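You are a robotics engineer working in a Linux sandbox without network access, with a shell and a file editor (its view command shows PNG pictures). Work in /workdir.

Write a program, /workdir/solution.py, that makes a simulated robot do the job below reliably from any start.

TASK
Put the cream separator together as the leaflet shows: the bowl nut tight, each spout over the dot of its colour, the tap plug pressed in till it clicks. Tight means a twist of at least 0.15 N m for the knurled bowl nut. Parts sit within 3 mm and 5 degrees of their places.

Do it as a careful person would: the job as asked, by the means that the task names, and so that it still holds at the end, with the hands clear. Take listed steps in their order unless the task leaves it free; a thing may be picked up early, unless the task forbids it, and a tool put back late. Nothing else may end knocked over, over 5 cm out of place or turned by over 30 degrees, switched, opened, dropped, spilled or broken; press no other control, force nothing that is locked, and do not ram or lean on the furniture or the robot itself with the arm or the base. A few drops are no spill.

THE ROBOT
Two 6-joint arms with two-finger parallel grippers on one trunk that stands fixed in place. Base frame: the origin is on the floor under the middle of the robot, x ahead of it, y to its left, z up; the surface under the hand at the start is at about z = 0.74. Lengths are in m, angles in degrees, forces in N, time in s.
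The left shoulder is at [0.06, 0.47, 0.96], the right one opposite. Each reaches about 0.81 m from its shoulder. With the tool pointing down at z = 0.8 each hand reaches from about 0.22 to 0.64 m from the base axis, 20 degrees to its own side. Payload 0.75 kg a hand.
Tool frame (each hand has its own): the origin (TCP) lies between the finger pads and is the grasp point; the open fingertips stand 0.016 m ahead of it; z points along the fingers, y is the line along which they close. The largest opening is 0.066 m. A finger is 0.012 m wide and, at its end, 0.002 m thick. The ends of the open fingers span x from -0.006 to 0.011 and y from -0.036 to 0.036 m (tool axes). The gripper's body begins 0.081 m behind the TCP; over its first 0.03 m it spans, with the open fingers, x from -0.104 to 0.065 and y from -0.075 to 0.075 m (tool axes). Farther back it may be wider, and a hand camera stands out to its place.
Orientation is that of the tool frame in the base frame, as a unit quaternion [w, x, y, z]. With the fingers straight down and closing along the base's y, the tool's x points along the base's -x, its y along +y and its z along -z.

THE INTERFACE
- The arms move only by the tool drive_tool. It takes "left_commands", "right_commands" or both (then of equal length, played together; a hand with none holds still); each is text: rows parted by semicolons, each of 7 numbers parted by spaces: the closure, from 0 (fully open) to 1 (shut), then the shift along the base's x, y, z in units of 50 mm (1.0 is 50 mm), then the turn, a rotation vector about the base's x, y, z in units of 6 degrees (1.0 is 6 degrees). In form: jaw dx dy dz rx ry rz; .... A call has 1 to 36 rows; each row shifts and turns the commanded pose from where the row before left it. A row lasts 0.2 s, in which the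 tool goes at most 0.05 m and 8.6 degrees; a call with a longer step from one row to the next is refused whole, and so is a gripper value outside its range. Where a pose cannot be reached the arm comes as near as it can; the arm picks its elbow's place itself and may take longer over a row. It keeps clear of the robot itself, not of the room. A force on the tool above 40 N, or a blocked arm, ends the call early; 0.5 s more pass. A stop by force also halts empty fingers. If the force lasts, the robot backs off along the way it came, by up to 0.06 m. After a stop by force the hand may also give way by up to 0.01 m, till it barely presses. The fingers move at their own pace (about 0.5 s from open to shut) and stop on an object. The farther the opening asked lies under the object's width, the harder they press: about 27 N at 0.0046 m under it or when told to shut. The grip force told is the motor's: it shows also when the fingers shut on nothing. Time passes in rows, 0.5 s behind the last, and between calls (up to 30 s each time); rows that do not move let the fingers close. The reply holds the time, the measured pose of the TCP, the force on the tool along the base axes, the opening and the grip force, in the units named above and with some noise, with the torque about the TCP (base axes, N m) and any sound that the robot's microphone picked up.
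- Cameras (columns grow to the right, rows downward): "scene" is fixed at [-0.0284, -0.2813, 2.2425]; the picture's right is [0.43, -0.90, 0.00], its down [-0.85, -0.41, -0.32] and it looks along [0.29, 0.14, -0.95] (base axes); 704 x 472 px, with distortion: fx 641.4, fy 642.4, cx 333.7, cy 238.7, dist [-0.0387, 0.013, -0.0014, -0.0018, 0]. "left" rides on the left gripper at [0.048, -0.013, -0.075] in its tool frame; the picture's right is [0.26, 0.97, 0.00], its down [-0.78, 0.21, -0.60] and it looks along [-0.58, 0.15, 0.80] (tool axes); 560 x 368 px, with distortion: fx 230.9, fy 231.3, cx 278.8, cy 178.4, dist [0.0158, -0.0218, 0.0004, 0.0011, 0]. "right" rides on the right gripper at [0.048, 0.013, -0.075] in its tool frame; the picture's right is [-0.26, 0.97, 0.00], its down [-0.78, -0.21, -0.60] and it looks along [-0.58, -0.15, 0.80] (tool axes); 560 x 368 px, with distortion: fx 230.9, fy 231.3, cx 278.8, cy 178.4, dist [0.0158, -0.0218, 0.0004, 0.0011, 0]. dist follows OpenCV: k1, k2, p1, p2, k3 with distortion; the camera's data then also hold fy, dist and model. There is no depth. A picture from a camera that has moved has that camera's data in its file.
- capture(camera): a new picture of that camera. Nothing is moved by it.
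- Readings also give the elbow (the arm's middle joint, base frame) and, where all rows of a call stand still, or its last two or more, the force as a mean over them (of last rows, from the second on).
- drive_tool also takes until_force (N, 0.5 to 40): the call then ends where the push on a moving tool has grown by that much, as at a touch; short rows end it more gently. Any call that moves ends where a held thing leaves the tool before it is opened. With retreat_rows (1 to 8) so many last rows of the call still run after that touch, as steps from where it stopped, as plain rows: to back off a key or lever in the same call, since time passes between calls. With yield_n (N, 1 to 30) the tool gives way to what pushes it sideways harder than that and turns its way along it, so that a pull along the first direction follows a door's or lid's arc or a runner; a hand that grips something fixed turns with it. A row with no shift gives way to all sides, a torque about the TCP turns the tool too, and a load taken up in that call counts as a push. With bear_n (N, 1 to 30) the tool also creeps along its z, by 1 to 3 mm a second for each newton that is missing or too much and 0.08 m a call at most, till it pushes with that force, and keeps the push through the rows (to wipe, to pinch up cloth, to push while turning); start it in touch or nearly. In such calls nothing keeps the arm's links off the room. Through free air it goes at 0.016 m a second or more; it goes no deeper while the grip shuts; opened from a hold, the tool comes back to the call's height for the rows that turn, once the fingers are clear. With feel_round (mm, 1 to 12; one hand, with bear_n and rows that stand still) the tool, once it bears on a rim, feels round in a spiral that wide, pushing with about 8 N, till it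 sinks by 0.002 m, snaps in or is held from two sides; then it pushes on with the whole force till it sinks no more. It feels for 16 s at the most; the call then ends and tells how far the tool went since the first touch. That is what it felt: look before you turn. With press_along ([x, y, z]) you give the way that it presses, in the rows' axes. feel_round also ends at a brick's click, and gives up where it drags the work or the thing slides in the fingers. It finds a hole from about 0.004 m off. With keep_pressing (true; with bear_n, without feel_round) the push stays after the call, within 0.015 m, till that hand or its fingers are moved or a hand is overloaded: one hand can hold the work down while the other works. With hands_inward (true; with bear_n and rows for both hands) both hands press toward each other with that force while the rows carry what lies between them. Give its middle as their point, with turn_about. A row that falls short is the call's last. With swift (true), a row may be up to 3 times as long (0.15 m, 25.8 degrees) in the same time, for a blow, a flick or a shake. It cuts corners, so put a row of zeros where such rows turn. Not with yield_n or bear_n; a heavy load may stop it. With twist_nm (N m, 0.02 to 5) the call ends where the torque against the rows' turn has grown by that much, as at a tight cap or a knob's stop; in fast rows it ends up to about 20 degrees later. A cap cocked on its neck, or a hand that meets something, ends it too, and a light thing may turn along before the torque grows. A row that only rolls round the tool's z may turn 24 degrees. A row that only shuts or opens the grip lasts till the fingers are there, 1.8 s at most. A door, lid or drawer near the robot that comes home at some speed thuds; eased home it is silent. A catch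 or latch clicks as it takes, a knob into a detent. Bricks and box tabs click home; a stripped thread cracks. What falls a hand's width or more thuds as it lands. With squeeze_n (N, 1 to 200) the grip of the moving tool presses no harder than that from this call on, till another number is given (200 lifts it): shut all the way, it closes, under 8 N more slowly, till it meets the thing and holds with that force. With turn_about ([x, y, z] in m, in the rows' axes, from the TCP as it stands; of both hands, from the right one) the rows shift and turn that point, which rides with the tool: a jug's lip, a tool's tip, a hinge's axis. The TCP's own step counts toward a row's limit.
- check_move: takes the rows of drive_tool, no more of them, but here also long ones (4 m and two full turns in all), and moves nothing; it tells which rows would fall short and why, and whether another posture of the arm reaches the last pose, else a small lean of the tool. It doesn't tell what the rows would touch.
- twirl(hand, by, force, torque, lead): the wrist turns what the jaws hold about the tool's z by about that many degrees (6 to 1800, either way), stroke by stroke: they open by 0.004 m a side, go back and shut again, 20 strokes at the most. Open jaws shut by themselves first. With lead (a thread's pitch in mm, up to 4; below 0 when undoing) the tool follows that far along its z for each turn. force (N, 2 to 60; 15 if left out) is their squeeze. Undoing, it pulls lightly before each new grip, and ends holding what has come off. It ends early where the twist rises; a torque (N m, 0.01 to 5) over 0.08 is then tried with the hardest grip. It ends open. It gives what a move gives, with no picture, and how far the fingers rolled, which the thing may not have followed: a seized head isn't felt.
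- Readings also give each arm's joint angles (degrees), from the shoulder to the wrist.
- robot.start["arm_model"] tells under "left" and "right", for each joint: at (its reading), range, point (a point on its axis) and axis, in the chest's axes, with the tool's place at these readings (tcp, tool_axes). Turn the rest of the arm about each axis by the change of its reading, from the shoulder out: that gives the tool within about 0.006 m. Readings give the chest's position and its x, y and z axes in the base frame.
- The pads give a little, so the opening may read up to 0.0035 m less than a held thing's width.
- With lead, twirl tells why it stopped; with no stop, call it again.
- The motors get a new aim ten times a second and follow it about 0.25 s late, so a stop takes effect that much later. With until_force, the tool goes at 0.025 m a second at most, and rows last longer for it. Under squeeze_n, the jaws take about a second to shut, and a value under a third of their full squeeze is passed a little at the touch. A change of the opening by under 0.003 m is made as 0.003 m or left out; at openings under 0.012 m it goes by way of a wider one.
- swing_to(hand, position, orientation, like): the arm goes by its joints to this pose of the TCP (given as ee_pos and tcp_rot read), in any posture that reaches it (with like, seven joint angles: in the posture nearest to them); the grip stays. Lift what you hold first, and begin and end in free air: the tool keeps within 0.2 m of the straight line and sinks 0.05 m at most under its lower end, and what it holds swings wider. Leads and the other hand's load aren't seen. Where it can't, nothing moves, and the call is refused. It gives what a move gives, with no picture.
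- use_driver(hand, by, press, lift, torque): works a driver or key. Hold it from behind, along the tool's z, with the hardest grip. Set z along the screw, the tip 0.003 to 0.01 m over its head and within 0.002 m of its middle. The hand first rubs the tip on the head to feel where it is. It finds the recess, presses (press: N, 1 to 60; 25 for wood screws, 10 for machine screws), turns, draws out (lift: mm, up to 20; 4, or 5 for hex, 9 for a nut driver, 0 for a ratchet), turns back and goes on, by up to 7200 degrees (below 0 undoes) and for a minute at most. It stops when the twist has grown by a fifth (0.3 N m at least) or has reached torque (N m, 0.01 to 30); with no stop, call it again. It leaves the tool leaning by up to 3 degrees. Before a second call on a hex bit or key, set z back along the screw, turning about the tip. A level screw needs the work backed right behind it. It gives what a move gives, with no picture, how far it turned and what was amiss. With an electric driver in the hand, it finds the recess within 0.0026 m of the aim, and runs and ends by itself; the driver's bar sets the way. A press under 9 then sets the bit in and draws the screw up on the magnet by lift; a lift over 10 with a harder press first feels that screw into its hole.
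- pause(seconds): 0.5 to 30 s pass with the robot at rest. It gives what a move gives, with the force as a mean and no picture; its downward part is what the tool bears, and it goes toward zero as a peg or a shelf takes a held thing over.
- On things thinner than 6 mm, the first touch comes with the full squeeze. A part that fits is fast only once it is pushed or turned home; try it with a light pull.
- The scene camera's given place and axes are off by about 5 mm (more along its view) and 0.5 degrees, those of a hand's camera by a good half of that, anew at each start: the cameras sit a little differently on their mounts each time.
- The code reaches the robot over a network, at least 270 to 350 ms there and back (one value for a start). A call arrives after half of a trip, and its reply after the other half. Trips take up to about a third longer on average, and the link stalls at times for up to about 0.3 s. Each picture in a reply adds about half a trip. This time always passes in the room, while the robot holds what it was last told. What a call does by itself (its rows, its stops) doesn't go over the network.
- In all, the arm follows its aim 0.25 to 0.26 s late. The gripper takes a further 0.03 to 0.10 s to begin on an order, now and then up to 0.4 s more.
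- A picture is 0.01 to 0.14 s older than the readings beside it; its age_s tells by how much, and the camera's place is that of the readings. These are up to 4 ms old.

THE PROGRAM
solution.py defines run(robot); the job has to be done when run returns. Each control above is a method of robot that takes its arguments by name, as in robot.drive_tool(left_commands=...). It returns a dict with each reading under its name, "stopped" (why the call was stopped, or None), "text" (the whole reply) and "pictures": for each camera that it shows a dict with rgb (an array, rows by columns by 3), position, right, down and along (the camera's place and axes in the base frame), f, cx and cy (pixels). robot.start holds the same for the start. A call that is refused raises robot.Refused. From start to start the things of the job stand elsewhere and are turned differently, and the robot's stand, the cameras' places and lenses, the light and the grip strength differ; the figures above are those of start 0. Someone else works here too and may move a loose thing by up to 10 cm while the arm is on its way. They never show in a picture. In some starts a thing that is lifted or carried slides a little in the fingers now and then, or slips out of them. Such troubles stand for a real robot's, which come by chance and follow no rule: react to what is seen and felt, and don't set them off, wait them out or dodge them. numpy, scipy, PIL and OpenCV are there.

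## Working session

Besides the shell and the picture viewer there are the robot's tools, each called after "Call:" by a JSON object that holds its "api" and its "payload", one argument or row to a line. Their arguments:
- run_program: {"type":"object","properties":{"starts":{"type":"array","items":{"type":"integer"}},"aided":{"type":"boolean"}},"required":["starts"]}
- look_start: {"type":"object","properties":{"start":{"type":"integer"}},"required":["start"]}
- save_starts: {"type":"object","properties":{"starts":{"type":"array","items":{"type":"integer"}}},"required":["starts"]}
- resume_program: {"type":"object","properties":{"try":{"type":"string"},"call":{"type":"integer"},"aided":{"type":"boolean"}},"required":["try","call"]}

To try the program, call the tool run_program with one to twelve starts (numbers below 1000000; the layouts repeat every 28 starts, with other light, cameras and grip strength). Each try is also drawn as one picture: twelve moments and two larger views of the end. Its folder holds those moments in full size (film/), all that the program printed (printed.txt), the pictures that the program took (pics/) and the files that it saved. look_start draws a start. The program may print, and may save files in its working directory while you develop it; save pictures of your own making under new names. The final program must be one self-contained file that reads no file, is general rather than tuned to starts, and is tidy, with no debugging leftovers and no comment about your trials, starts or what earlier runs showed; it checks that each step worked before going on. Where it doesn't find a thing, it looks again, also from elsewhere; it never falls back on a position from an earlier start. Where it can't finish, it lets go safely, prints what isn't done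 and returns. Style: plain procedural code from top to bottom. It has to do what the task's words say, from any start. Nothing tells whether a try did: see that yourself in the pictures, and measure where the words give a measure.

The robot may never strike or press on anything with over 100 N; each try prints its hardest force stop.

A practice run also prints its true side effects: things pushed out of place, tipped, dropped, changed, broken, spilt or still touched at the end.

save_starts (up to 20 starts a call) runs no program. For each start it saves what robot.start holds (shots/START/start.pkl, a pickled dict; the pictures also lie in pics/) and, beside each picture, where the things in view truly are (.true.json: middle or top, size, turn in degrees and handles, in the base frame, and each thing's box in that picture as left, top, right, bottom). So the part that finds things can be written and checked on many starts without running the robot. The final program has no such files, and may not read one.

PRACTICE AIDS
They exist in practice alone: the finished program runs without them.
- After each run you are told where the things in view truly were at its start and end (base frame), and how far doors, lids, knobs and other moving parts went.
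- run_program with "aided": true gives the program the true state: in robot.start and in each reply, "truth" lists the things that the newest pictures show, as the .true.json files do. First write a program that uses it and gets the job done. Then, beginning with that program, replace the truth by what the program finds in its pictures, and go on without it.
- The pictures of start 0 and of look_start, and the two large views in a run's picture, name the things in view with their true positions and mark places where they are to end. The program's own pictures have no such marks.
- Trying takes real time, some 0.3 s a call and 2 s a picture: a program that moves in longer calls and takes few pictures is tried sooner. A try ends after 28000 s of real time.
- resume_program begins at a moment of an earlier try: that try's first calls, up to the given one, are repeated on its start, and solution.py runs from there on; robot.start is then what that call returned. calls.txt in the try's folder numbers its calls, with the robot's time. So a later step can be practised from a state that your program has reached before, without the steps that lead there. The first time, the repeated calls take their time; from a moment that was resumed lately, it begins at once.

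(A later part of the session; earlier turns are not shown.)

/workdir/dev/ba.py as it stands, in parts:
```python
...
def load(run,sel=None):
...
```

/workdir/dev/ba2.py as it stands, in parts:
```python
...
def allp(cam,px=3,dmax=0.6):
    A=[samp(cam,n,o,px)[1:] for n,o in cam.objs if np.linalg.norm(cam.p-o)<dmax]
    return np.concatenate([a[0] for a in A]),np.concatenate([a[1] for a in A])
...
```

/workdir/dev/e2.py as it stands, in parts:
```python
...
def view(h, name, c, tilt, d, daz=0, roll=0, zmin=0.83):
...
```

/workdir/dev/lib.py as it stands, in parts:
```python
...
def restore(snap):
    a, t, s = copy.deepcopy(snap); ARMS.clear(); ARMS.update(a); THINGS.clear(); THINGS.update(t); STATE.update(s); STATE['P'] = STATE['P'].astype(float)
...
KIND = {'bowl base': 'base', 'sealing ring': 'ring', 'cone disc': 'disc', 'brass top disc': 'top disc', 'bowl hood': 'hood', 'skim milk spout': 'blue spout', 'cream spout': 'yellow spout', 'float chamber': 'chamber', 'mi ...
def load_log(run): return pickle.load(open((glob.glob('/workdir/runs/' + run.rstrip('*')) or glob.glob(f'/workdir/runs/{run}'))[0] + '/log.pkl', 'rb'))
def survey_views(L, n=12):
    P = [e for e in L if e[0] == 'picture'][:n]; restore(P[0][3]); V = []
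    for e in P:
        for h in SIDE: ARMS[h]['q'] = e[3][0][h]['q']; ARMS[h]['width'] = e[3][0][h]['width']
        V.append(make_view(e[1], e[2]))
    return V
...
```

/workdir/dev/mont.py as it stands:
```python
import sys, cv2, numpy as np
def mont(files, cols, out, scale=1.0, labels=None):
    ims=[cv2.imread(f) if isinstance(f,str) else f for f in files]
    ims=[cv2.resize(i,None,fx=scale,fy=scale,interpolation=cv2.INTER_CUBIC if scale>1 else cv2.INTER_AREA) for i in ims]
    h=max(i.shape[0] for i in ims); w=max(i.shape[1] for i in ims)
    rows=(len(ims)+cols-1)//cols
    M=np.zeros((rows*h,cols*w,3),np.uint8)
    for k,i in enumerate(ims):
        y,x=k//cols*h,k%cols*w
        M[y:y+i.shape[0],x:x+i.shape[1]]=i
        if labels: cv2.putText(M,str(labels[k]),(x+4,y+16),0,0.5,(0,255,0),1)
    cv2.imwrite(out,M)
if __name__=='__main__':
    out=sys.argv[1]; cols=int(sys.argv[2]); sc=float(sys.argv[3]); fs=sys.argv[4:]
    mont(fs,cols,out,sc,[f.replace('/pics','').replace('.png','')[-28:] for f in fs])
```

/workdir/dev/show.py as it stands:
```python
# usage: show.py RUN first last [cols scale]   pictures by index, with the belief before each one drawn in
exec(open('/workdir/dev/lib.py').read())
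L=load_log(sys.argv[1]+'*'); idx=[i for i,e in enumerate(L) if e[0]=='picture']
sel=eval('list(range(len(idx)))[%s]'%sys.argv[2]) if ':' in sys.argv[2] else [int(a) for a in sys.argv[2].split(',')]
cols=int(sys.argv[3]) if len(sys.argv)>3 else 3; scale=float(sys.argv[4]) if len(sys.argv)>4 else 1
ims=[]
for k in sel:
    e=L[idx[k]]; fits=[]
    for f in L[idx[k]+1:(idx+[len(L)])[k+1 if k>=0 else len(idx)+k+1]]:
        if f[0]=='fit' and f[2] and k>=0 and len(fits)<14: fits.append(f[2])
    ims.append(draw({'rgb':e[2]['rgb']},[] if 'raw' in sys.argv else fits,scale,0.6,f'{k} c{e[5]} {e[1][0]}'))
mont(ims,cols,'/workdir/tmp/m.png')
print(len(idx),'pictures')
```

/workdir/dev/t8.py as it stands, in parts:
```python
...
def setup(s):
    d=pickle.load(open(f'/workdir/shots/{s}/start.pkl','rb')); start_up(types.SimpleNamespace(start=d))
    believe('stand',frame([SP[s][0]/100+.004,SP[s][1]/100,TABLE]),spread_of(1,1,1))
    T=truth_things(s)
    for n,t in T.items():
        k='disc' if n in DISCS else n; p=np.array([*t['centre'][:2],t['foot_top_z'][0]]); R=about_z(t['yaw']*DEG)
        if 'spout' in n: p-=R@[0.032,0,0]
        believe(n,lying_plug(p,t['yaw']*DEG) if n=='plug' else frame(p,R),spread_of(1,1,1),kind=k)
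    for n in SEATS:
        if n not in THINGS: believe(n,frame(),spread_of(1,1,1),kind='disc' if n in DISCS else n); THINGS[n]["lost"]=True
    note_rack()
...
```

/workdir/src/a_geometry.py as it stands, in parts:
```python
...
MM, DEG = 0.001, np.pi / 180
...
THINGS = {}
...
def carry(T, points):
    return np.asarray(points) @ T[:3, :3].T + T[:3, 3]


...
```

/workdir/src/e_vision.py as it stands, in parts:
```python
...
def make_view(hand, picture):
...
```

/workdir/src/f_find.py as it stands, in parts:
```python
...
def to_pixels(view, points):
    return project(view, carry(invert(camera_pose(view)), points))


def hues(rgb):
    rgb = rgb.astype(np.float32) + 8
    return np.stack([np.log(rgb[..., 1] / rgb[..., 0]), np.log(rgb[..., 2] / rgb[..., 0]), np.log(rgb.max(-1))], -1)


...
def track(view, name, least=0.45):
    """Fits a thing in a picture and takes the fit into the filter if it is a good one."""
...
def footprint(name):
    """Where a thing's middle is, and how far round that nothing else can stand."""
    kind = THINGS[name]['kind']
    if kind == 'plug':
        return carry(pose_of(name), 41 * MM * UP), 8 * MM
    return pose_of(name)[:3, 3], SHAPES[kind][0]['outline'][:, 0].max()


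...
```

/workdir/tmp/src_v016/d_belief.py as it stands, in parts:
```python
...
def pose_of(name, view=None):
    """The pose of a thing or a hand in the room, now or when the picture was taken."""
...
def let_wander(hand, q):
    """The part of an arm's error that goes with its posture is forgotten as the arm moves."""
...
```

View /workdir/tmp/m.png

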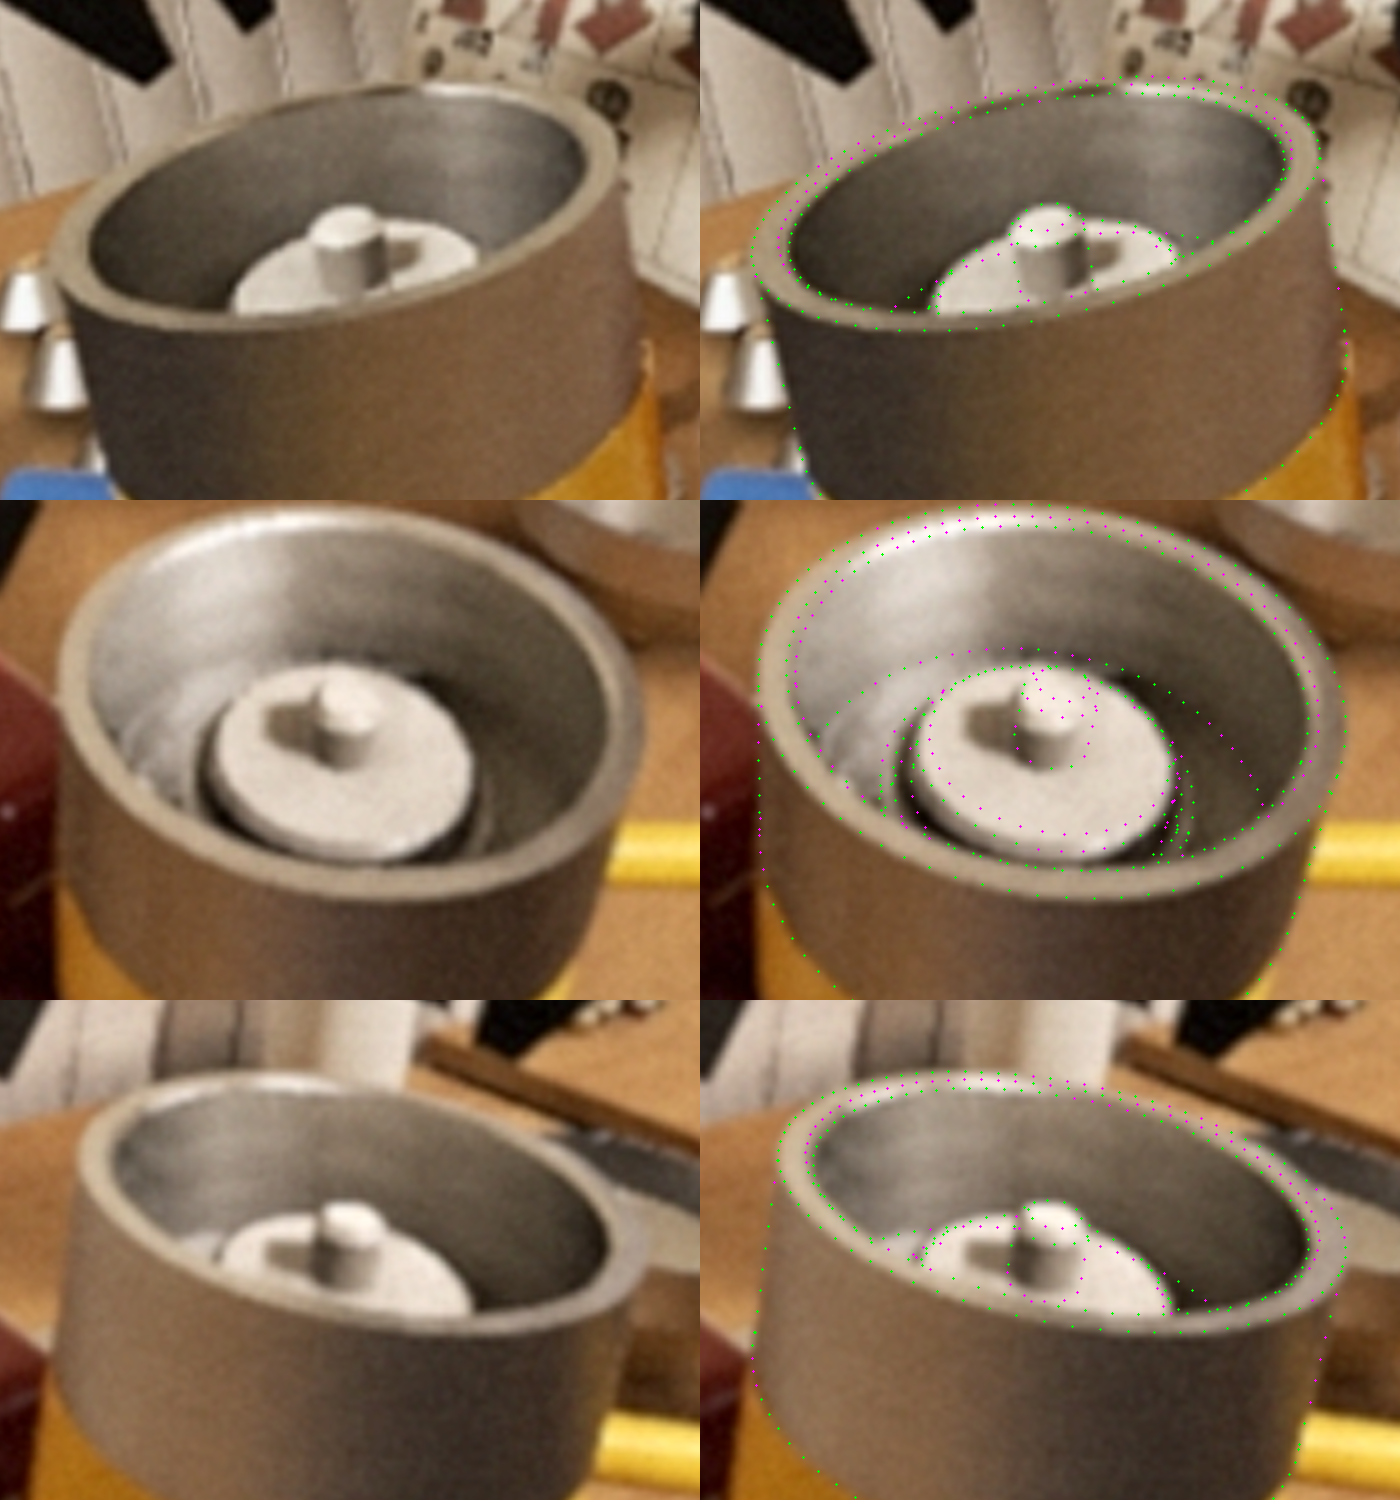

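```bash
cd /workdir && python - <<'EOF'
exec(open('/workdir/dev/lib.py').read())
for s,n in ((8,'chamber'),(5,'plug'),(27,'blue spout')):
    L=load_log('018_start%d'%s)
    for e in L:
        if e[0]=='find' and e[1]==n: print(s,n,[(float(a),b.tolist()) for a,b in e[2]][:6])
    print([e[2] for e in L if e[0]=='note' and e[2].startswith('find') and ('False' in e[2] or 'stand' in e[2] or 'holder' in e[2] or 'tank' in e[2])])
    T=[t for e in L if e[0]=='picture' for t in (e[4]['things'] if isinstance(e[4],dict) else e[4] or []) if KIND.get(t['name'])==n]
    print('truth',T[0] if T else None)
EOF
python dev/show.py 018_start8 0:6 3 1 raw; cp tmp/m.png tmp/a.png; python dev/show.py 018_start5 0,1,2,6,7,8 3 1 raw;  python - <<'EOF'
import cv2,numpy as np
cv2.imwrite('/workdir/tmp/m.png',np.vstack([cv2.imread('/workdir/tmp/a.png'),cv2.imread('/workdir/tmp/m.png')]))
EOF
```

```text
8 chamber [(0.32, [0.742, -0.006]), (0.28, [0.15, -0.689]), (0.3, [0.584, -0.006]), (0.2, [0.595, 0.131]), (0.35, [0.773, 0.073]), (0.28, [0.367, 0.02])]
8 chamber [(0.32, [0.742, -0.006]), (0.26, [0.15, -0.689]), (0.35, [0.773, 0.073]), (0.27, [0.367, 0.02]), (0.28, [0.719, 0.065]), (0.3, [0.759, 0.234])]
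8 chamber [(0.32, [0.742, -0.006]), (0.26, [0.15, -0.689]), (0.35, [0.773, 0.073]), (0.28, [0.367, 0.02]), (0.28, [0.719, 0.065]), (0.3, [0.759, 0.234])]
8 chamber [(0.32, [0.742, -0.006]), (0.27, [0.15, -0.689]), (0.35, [0.773, 0.073]), (0.28, [0.367, 0.02]), (0.28, [0.719, 0.065]), (0.3, [0.759, 0.234])]
8 chamber [(0.32, [0.742, -0.006]), (0.27, [0.15, -0.689]), (0.35, [0.773, 0.073]), (0.28, [0.367, 0.02]), (0.28, [0.719, 0.065]), (0.3, [0.759, 0.234])]
8 chamber [(0.25, [0.367, 0.015]), (0.32, [0.742, -0.006]), (0.27, [0.15, -0.689]), (0.35, [0.773, 0.073]), (0.28, [0.367, 0.02]), (0.28, [0.719, 0.065])]
8 chamber [(0.25, [0.367, 0.015]), (0.32, [0.742, -0.006]), (0.27, [0.15, -0.689]), (0.35, [0.773, 0.073]), (0.28, [0.367, 0.02]), (0.28, [0.719, 0.065])]
8 chamber [(0.25, [0.367, 0.015]), (0.32, [0.742, -0.006]), (0.27, [0.15, -0.689]), (0.35, [0.773, 0.073]), (0.28, [0.367, 0.02]), (0.28, [0.719, 0.065])]
8 chamber [(0.25, [0.367, 0.015]), (0.32, [0.742, -0.006]), (0.27, [0.15, -0.689]), (0.35, [0.773, 0.073]), (0.28, [0.367, 0.02]), (0.28, [0.719, 0.065])]
8 chamber [(0.25, [0.367, 0.015]), (0.32, [0.742, -0.006]), (0.27, [0.15, -0.689]), (0.35, [0.773, 0.073]), (0.28, [0.367, 0.02]), (0.28, [0.719, 0.065])]
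8 chamber [(0.25, [0.367, 0.015]), (0.32, [0.742, -0.006]), (0.27, [0.15, -0.689]), (0.35, [0.773, 0.073]), (0.28, [0.367, 0.02]), (0.28, [0.719, 0.065])]
['find stand True [ 459.  -153.3  740. ]', 'find tank True [ 560.9 -622.2  740. ]', 'find chamber False [773.  73. 740.]', 'find holder True [ 316.1 -155.5  740. ]']
truth {'name': 'float chamber', 'centre': [0.615, -0.344, 0.763], 'size': [0.104, 0.104, 0.046], 'yaw': -171.0, 'tilt': 0, 'foot_top_z': [0.74, 0.786]}
5 plug [(0.08, [0.486, -0.711]), (0.06, [0.145, -0.278]), (0.27, [0.15, 0.489]), (0.12, [0.146, -0.271]), (0.14, [0.49, -0.71]), (0.25, [0.409, 0.566])]
5 plug [(0.08, [0.486, -0.711]), (0.06, [0.145, -0.278]), (0.26, [0.15, 0.489]), (0.1, [0.146, -0.271]), (0.13, [0.49, -0.71]), (0.26, [0.409, 0.566])]
5 plug [(0.08, [0.486, -0.711]), (0.06, [0.145, -0.278]), (0.34, [0.15, 0.489]), (0.12, [0.146, -0.271]), (0.13, [0.49, -0.71]), (0.27, [0.409, 0.566])]
5 plug [(0.08, [0.486, -0.711]), (0.06, [0.145, -0.278]), (0.34, [0.15, 0.489]), (0.12, [0.146, -0.271]), (0.13, [0.49, -0.71]), (0.26, [0.409, 0.566])]
5 plug [(0.07, [0.67, -0.711]), (0.08, [0.486, -0.711]), (0.06, [0.145, -0.278]), (0.14, [0.664, -0.714]), (0.34, [0.15, 0.489]), (0.12, [0.146, -0.271])]
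5 plug [(0.07, [0.67, -0.711]), (0.08, [0.486, -0.711]), (0.06, [0.145, -0.278]), (0.14, [0.664, -0.714]), (0.34, [0.15, 0.489]), (0.12, [0.146, -0.271])]
5 plug [(0.07, [0.67, -0.711]), (0.08, [0.486, -0.711]), (0.06, [0.145, -0.278]), (0.14, [0.664, -0.714]), (0.34, [0.15, 0.489]), (0.12, [0.146, -0.271])]
5 plug [(0.07, [0.67, -0.711]), (0.08, [0.486, -0.711]), (0.06, [0.145, -0.278]), (0.14, [0.664, -0.714]), (0.34, [0.15, 0.489]), (0.12, [0.146, -0.271])]
5 plug [(0.07, [0.67, -0.711]), (0.08, [0.486, -0.711]), (0.06, [0.145, -0.278]), (0.14, [0.664, -0.714]), (0.34, [0.15, 0.489]), (0.12, [0.146, -0.271])]
5 plug [(0.07, [0.67, -0.711]), (0.08, [0.486, -0.711]), (0.06, [0.145, -0.278]), (0.14, [0.664, -0.714]), (0.34, [0.15, 0.489]), (0.12, [0.146, -0.271])]
5 plug [(0.28, [0.164, 0.498]), (0.07, [0.67, -0.711]), (0.27, [0.154, 0.495]), (0.08, [0.486, -0.711]), (0.06, [0.145, -0.278]), (0.14, [0.664, -0.714])]
['find stand True [ 450.8 -150.7  740. ]', 'find tank True [ 557.6 -629.3  740. ]', 'find holder True [ 306.6 -155.5  740. ]', 'find plug False [149.7 489.1 746.6]']
truth None
27 blue spout [(0.63, [0.395, -0.282]), (0.66, [0.387, -0.283]), (0.63, [0.391, -0.285]), (0.63, [0.395, -0.284]), (0.65, [0.388, -0.285]), (0.65, [0.395, -0.285])]
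['find stand True [ 403.7 -150.5  740. ]', 'find tank True [ 522.4 -542.1  740. ]', 'find holder True [ 257.6 -152.6  740. ]']
truth {'name': 'skim milk spout', 'centre': [0.362, -0.288, 0.769], 'size': [0.168, 0.104, 0.058], 'yaw': -167.0, 'tilt': 0, 'foot_top_z': [0.74, 0.798]}
22 pictures
22 pictures
```

View /workdir/tmp/m.png

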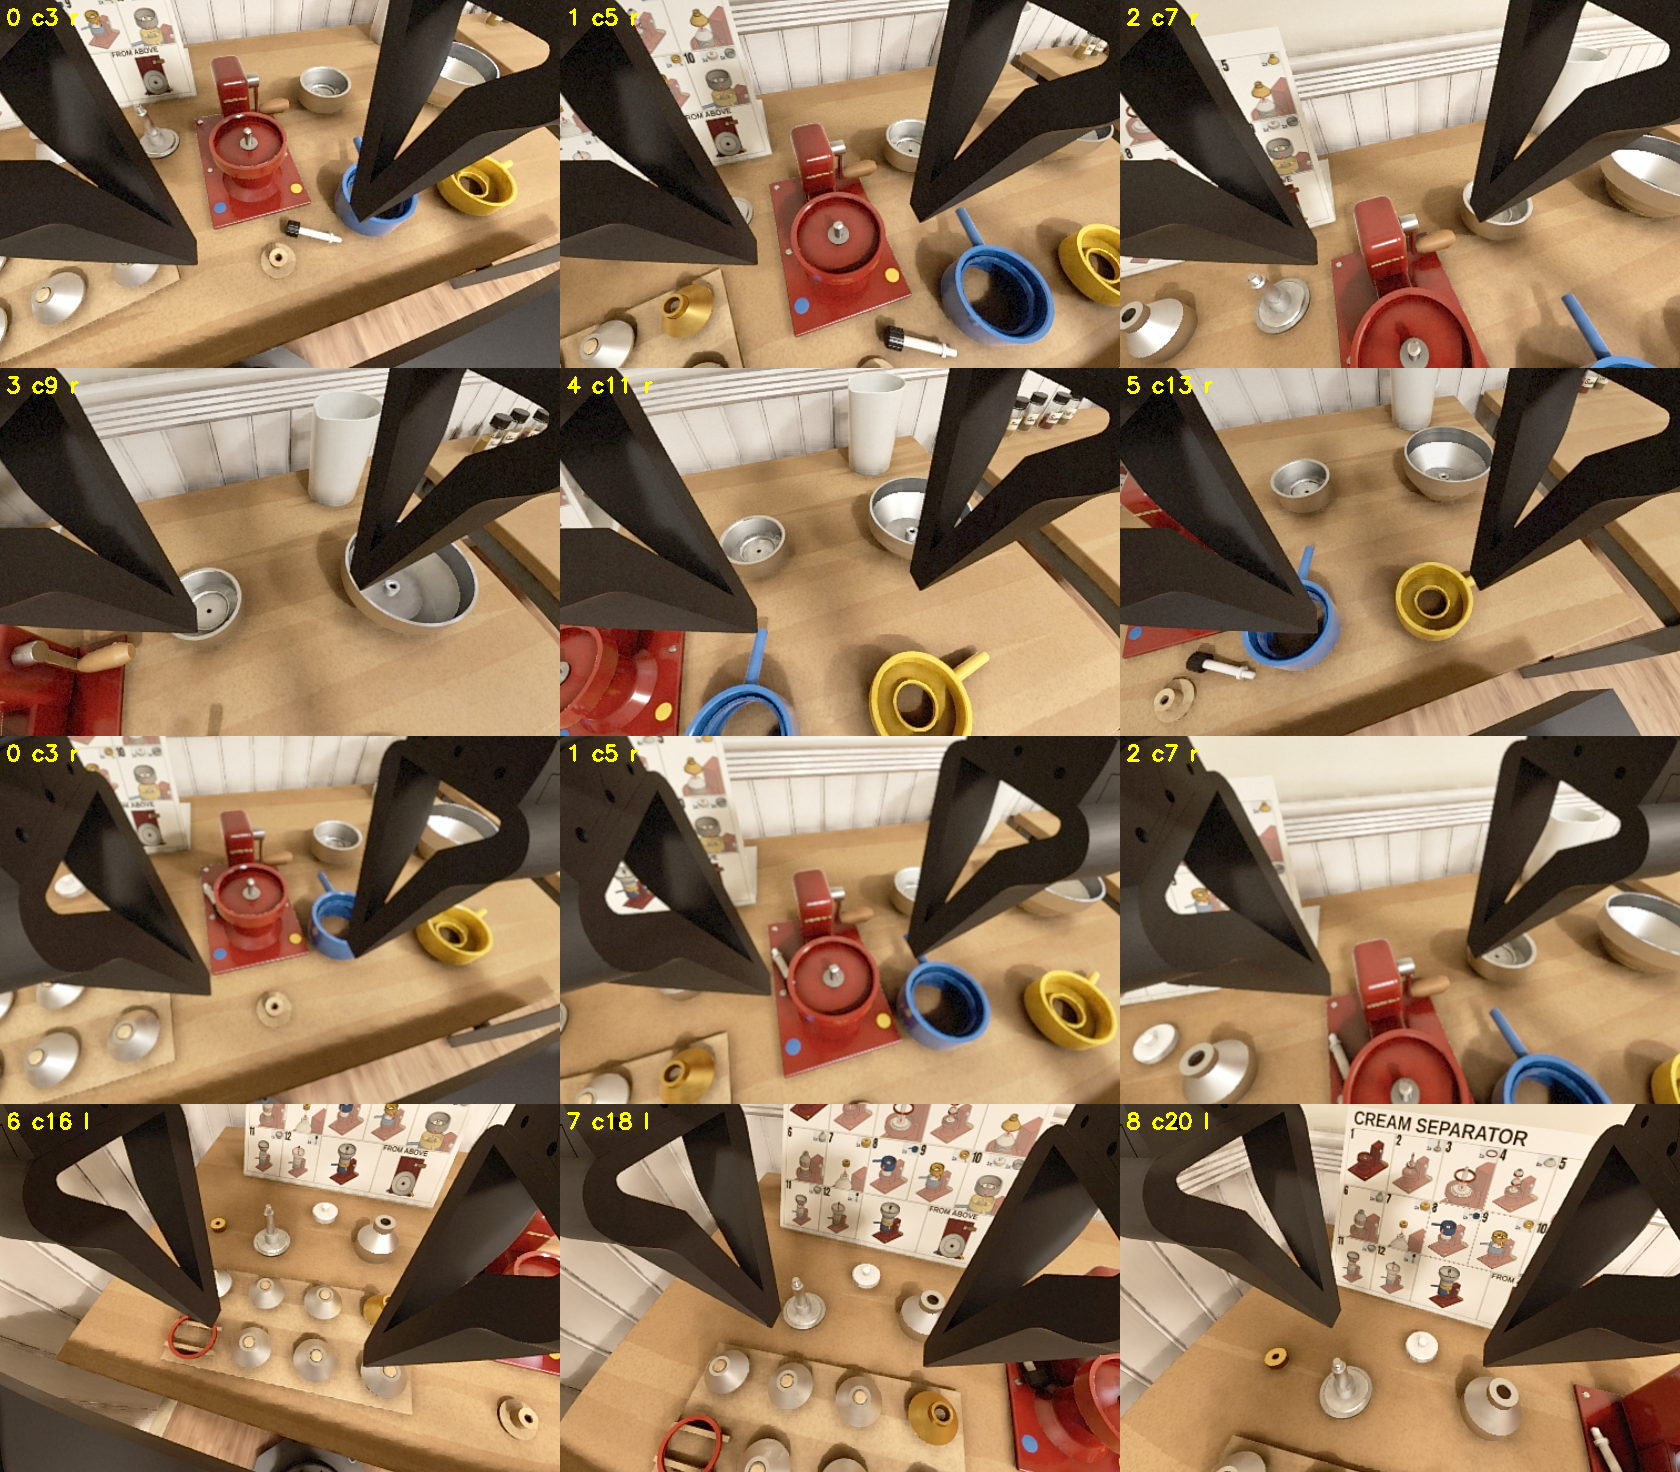

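```bash
cd /workdir && ls shots/5 shots/5/pics; python - <<'EOF'
import json,glob
for s in range(30):
    out={}
    for f in glob.glob(f'shots/{s}/pics/*.true.json')+glob.glob(f'shots/{s}/*.true.json'):
        d=json.load(open(f)); d=d['things'] if isinstance(d,dict) else d
        for t in d:
            if t['name'].startswith('tap') or 'separator' in t['name']: out[t['name']]=t
    print(s,{k:{a:b for a,b in v.items() if a in('centre','yaw','tilt','box','middle')} for k,v in out.items()})
EOF
```

```text
shots/5:
pics
start.pkl

shots/5/pics:
000_left.json
000_left.png
000_left.true.json
000_right.json
000_right.png
000_right.true.json
000_scene.json
000_scene.png
000_scene.true.json
0 {}
1 {}
2 {}
3 {}
4 {}
5 {}
6 {}
7 {}
8 {}
9 {}
10 {}
11 {'tap plug': {'centre': [0.324, -0.106, 0.754], 'yaw': 145.0, 'tilt': 93}}
12 {}
13 {}
14 {}
15 {}
16 {}
17 {}
18 {}
19 {}
20 {'tap stand': {'centre': [0.31, 0.0, 0.75], 'yaw': -90.0, 'tilt': 0, 'box': [19, -58, 62, -19]}}
21 {}
22 {}
23 {}
24 {}
25 {}
26 {}
27 {}
28 {}
29 {}
```

```bash
cd /workdir && python - <<'EOF'
exec(open('/workdir/dev/lib.py').read())
ims=[]
import json
for s in range(30):
    st=pickle.load(open(f'shots/{s}/start.pkl','rb')); p=st['pictures']['scene']; rgb=p['rgb']
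    hsv=hues(cv2.GaussianBlur(rgb,(0,0),1.5)); red=(hsv[...,0]<-0.75)&(hsv[...,2]>3.5)
    n,lab,stats,cen=cv2.connectedComponentsWithStats(red.astype(np.uint8)); k=1+stats[1:,4].argmax(); c=cen[k].astype(int)
    im=cv2.copyMakeBorder(rgb[...,::-1],100,100,100,100,0)[c[1]+100-62:c[1]+100+78,c[0]+100-70:c[0]+100+70]
    im=cv2.resize(im,None,fx=2,fy=2,interpolation=cv2.INTER_CUBIC); cv2.putText(im,str(s),(4,20),0,0.7,(0,255,255),2); ims.append(im)
mont(ims,6,'/workdir/tmp/m.png')
EOF
```

```text
(no output)
```

View /workdir/tmp/m.png

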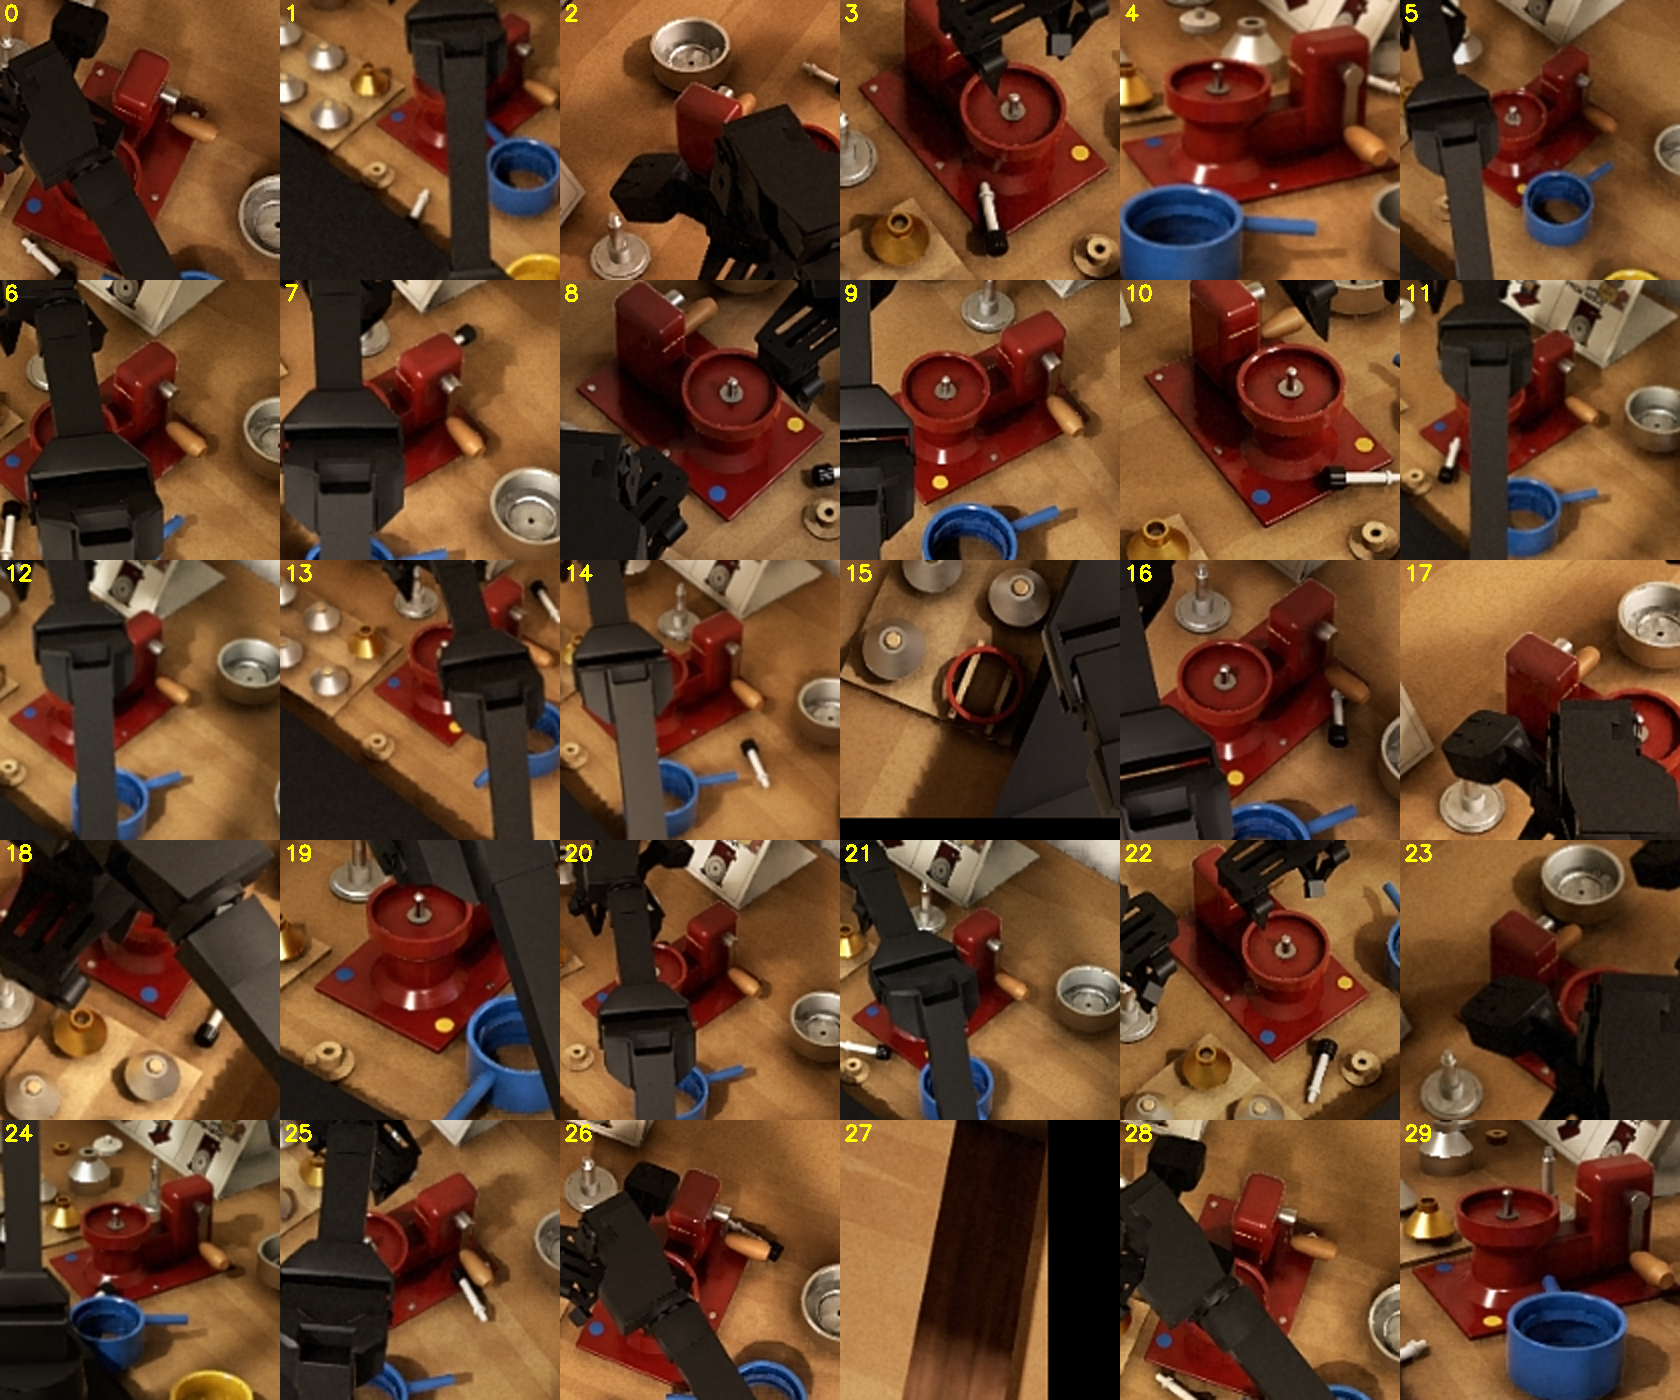

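```bash
cd /workdir
cat > dev/plugs.py <<'EOF'
exec(open('/workdir/dev/lib.py').read())
import os
rows={}
for d in sorted(glob.glob('/workdir/runs/%s*'%sys.argv[1])):
    if not os.path.exists(d+'/log.pkl'): continue
    L=pickle.load(open(d+'/log.pkl','rb')); P=[e for e in L if e[0]=='picture']
    T=[t for e in P for t in (e[4]['things'] if isinstance(e[4],dict) else e[4] or []) if t['name']=='tap plug']
    n=[e[2] for e in L if e[0]=='note' and e[2].startswith('find plug')]
    restore(P[-1][3]); s=pose_of('stand')[:3,3]
    print(d[-8:], 'stand',(s[:2]/MM).round(), 'plug rel', T and (((np.array(T[0]['centre'])-s)/MM).round(), T[0]['yaw'], T[0]['tilt']), 'belief', not THINGS['plug']['lost'], ((footprint('plug')[0]-s)/MM).round(), pose_of('plug')[:3,2].round(2))
EOF
python dev/plugs.py 018
```

```text
8_start0 stand [ 399. -102.] plug rel [] belief True [-101.   16.    9.] [-0.32 -0.95  0.06]
_start13 stand [411. -56.] plug rel [] belief True [241. -14.   9.] [0.42 0.91 0.06]
_start15 stand [ 351. -102.] plug rel (array([-77., -15.,  14.]), 106.0, 76) belief True [-81. -17.  10.] [ 0.33 -0.94  0.07]
_start17 stand [ 452. -153.] plug rel (array([-115.,  -90.,   10.]), 116.0, 85) belief True [-120.  -92.   11.] [0.94 0.34 0.09]
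_start18 stand [404. 100.] plug rel [] belief True [-120.   43.    9.] [-0.06  1.    0.07]
8_start2 stand [457. -46.] plug rel (array([  64., -211.,   10.]), -72.0, 85) belief True [  69. -207.    9.] [-0.98  0.19  0.06]
_start23 stand [ 505. -102.] plug rel (array([-162.,   82.,   10.]), -80.0, 85) belief True [-162.   80.   10.] [1.   0.04 0.09]
_start24 stand [ 360. -149.] plug rel (array([-82., -68.,  14.]), -163.0, 76) belief True [-76. -68.  12.] [0.94 0.32 0.14]
_start27 stand [ 403. -153.] plug rel [] belief True [-132.   54.   10.] [ 0.89 -0.45  0.08]
8_start5 stand [ 452. -155.] plug rel [] belief False [-262.  637.    9.] [ 0.98 -0.17  0.07]
8_start7 stand [361. -50.] plug rel (array([200.,  62.,  10.]), -114.0, 85) belief True [209.  62.   8.] [1.   0.07 0.04]
8_start8 stand [ 461. -158.] plug rel (array([-131.,  -52.,   10.]), 180.0, 85) belief True [-127.  -58.    9.] [0.51 0.86 0.07]
```

```bash
cd /workdir && cat > dev/wire.py <<'EOF'
# wire.py: stand fittings as wireframes on logged pictures
exec(open('/workdir/dev/lib.py').read())
def wire(view,boxes,S=3,crop=None):
    im=cv2.resize((255*(view['rgb'][...,::-1]/255.)**0.6).astype(np.uint8),None,fx=S,fy=S,interpolation=cv2.INTER_CUBIC); st=pose_of('stand'); allp=[]
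    for b in boxes:
        C=np.array(list(itertools.product(*b)))*MM
        for i,j in itertools.combinations(range(8),2):
            if bin(i^j).count('1')==1:
                p=(to_pixels(view,carry(st,np.linspace(C[i],C[j],8)))+.5)*S-.5; allp.append(p)
                cv2.polylines(im,[np.rint(p*16).astype(np.int32)],False,(0,255,0),1,cv2.LINE_AA,4)
    c=((to_pixels(view,carry(st,[[0.09,-0.02,0.06]]))[0]+.5)*S).astype(int)
    im=cv2.copyMakeBorder(im,600,600,600,600,0)[c[1]+600-280:c[1]+600+280,c[0]+600-280:c[0]+600+280]
    return cv2.rotate(im,cv2.ROTATE_180)
def view_at(run,k):
    L=load_log(run); P=[e for e in L if e[0]=='picture']
    if k<12:
        V=survey_views(L); restore([e for e in L if e[0]=='checkpoint'][0][3]); v=V[k]; let_wander(v['hand'],v['q']); track(v,'stand'); return v
    restore(P[k][3]); v=make_view(P[k][1],P[k][2]); track(v,'stand'); return v
if __name__=='__main__':
    B=eval(sys.argv[1]); ims=[]
    for a in sys.argv[2:]:
        run,k=a.split(':'); ims.append(wire(view_at(run,int(k)),B))
    mont(ims,3,'/workdir/tmp/m.png')
EOF
python dev/wire.py "[((-72,135),(-77,77),(0,7)),((70,130),(-25,25),(7,130)),((30,70),(-22,22),(7,60)),((92,112),(-100,-45),(35,58))]" 018_start8:1 018_start8:2 018_start2:16 018_start8:3 018_start13:16 018_start18:1
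```

```text
Traceback (most recent call last):
  File "/workdir/dev/wire.py", line 22, in <module>
    run,k=a.split(':'); ims.append(wire(view_at(run,int(k)),B))
                                        ~~~~~~~^^^^^^^^^^^^
  File "/workdir/dev/wire.py", line 17, in view_at
    V=survey_views(L); restore([e for e in L if e[0]=='checkpoint'][0][3]); v=V[k]; let_wander(v['hand'],v['q']); track(v,'stand'); return v
                               ~~~~~~~~~~~~~~~~~~~~~~~~~~~~~~~~~~~~^^^
IndexError: list index out of range
```

View /workdir/tmp/m.png

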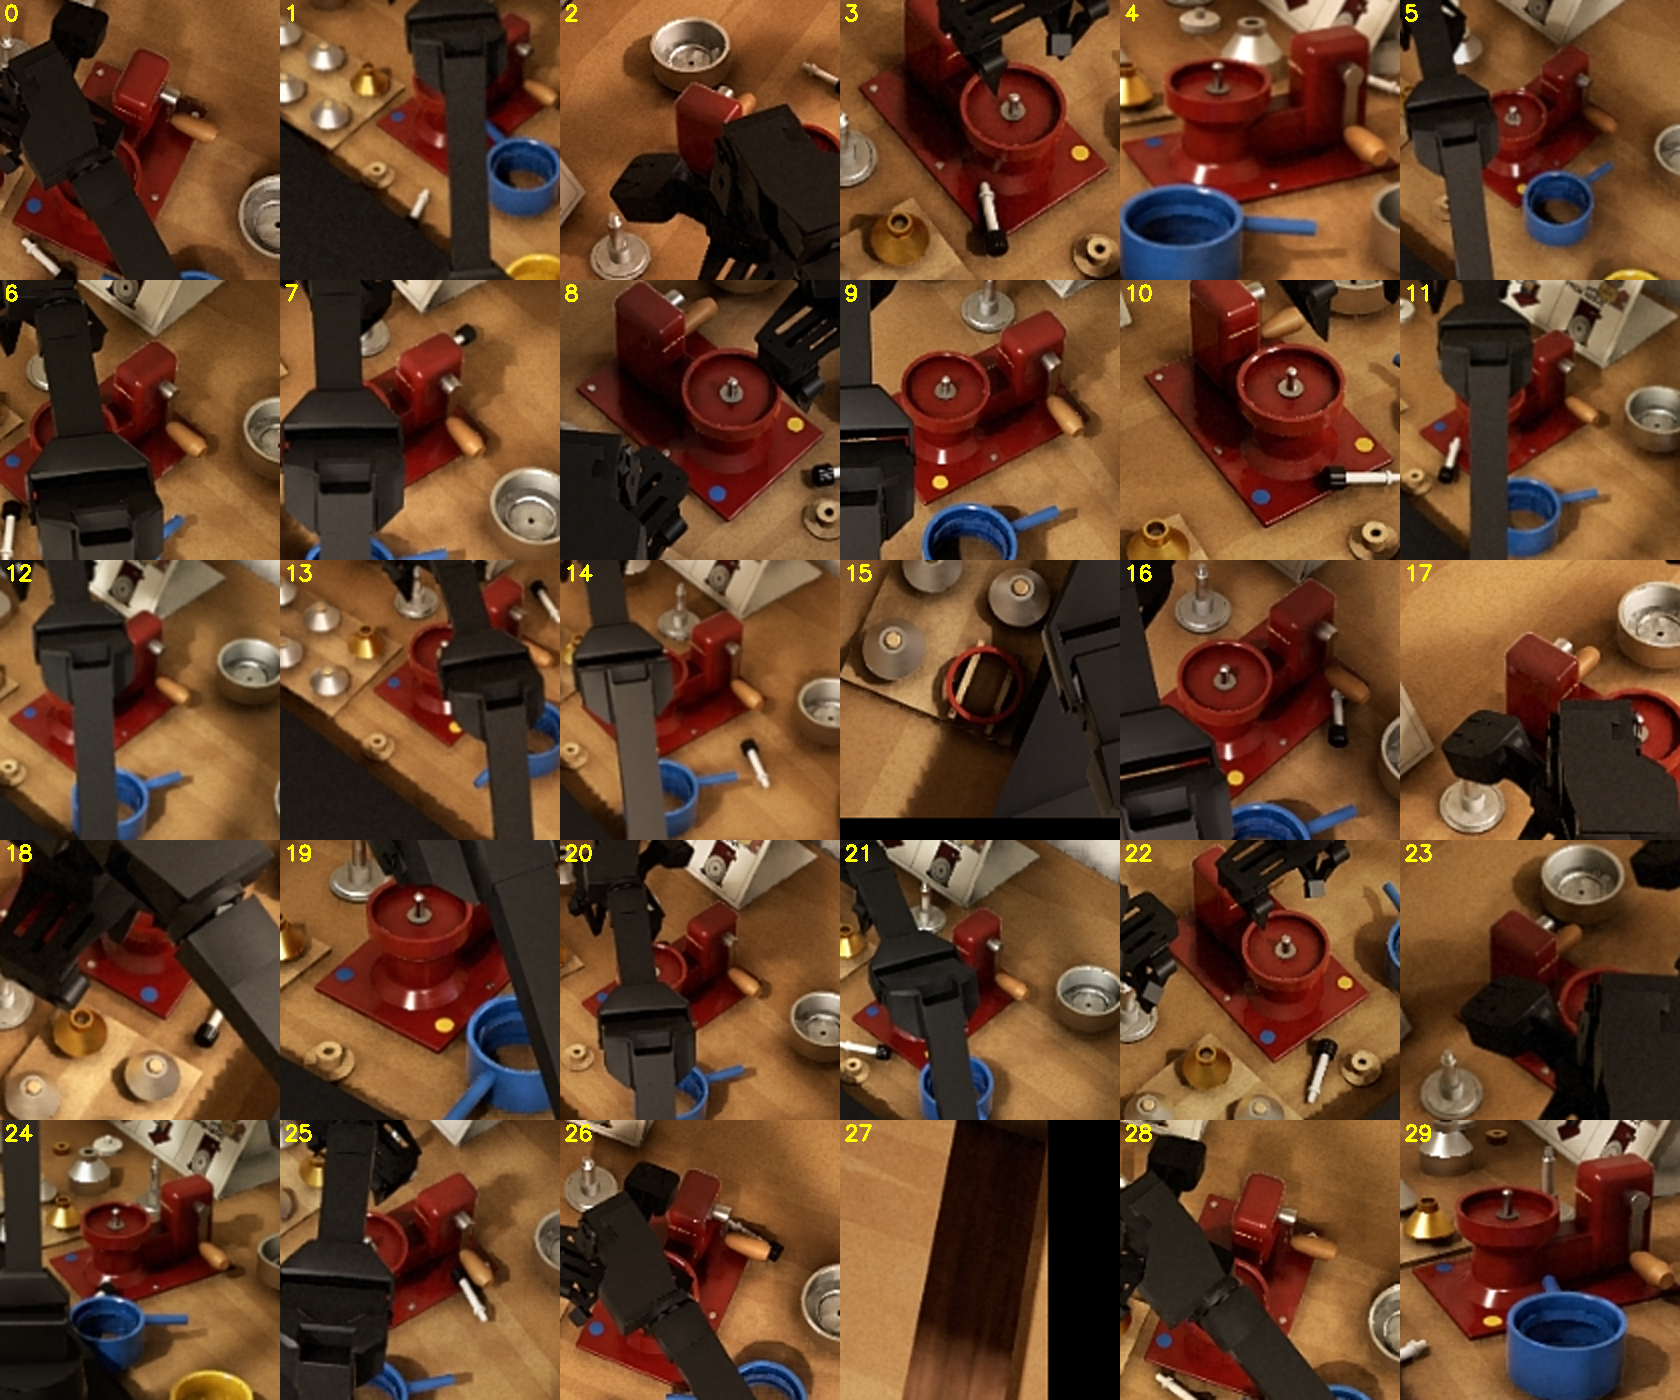

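```bash
cd /workdir && sed -i "s/restore(\[e for e in L if e\[0\]=='checkpoint'\]\[0\]\[3\])/restore(P[12][3])/" dev/wire.py && python dev/wire.py "[((-72,135),(-77,77),(0,7)),((70,130),(-25,25),(7,130)),((30,70),(-22,22),(7,60)),((92,112),(-100,-45),(35,58))]" 018_start8:1 018_start8:2 018_start2:16 018_start8:3 018_start13:16 018_start18:1
```

```text
(no output)
```

View /workdir/tmp/m.png

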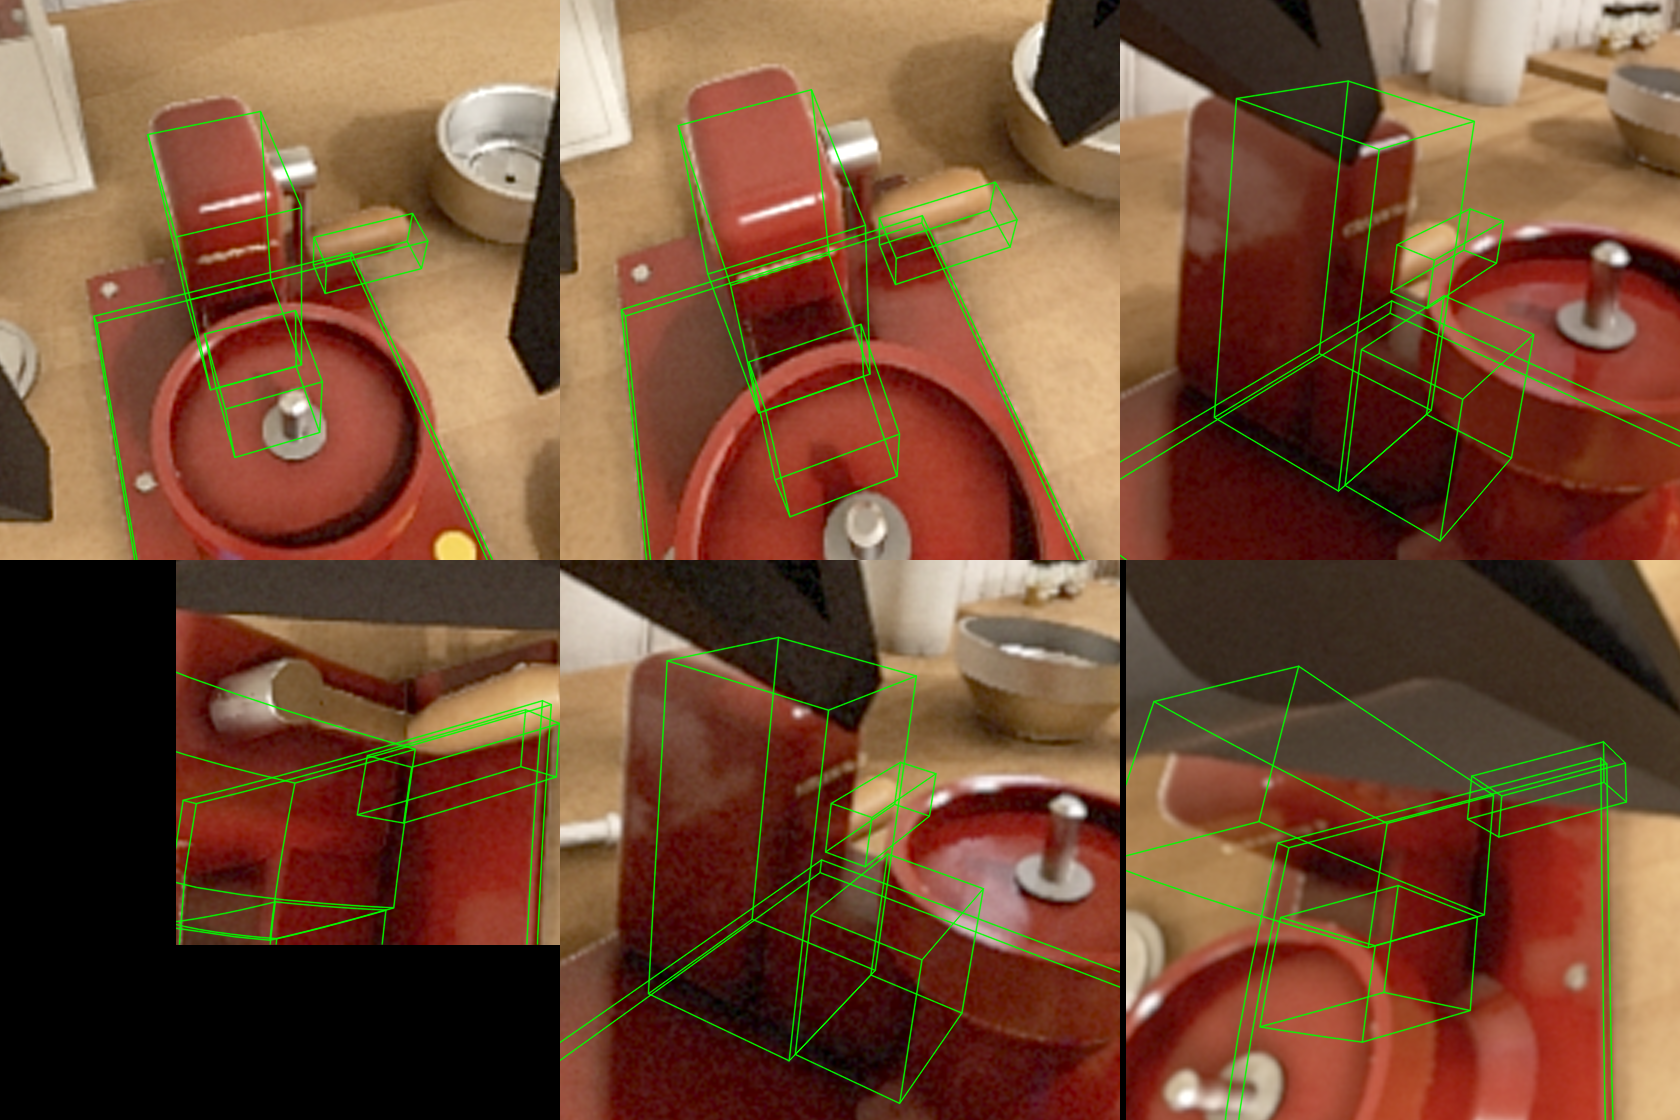

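```bash
cd /workdir && python - <<'EOF'
import pickle
for run in ('018_start24','018_start18','018_start15'):
    P=[e for e in pickle.load(open(f'/workdir/runs/{run}/log.pkl','rb')) if e[0]=='picture']
    print(run,[(k,e[5],e[1][0]) for k,e in enumerate(P) if e[5] in (54,56,79,130,126,58,59,60,61,62)])
EOF
python dev/wire.py "[((-72,168),(-77,77),(0,7)),((88,156),(-24,24),(7,128)),((30,88),(-20,20),(7,56)),((111,133),(-100,-46),(33,55)),((112,132),(-45,-24),(92,112))]" 018_start8:1 018_start8:2 018_start2:16 018_start8:3 018_start24:22 018_start24:23
```

```text
018_start24 [(22, 54, 'l'), (23, 56, 'r'), (24, 58, 'r'), (25, 60, 'r'), (33, 79, 'r'), (51, 126, 'r'), (53, 130, 'r')]
018_start18 [(24, 56, 'r'), (25, 58, 'l'), (26, 61, 'r'), (56, 130, 'l')]
018_start15 [(25, 59, 'r'), (54, 126, 'l'), (56, 130, 'r')]
```

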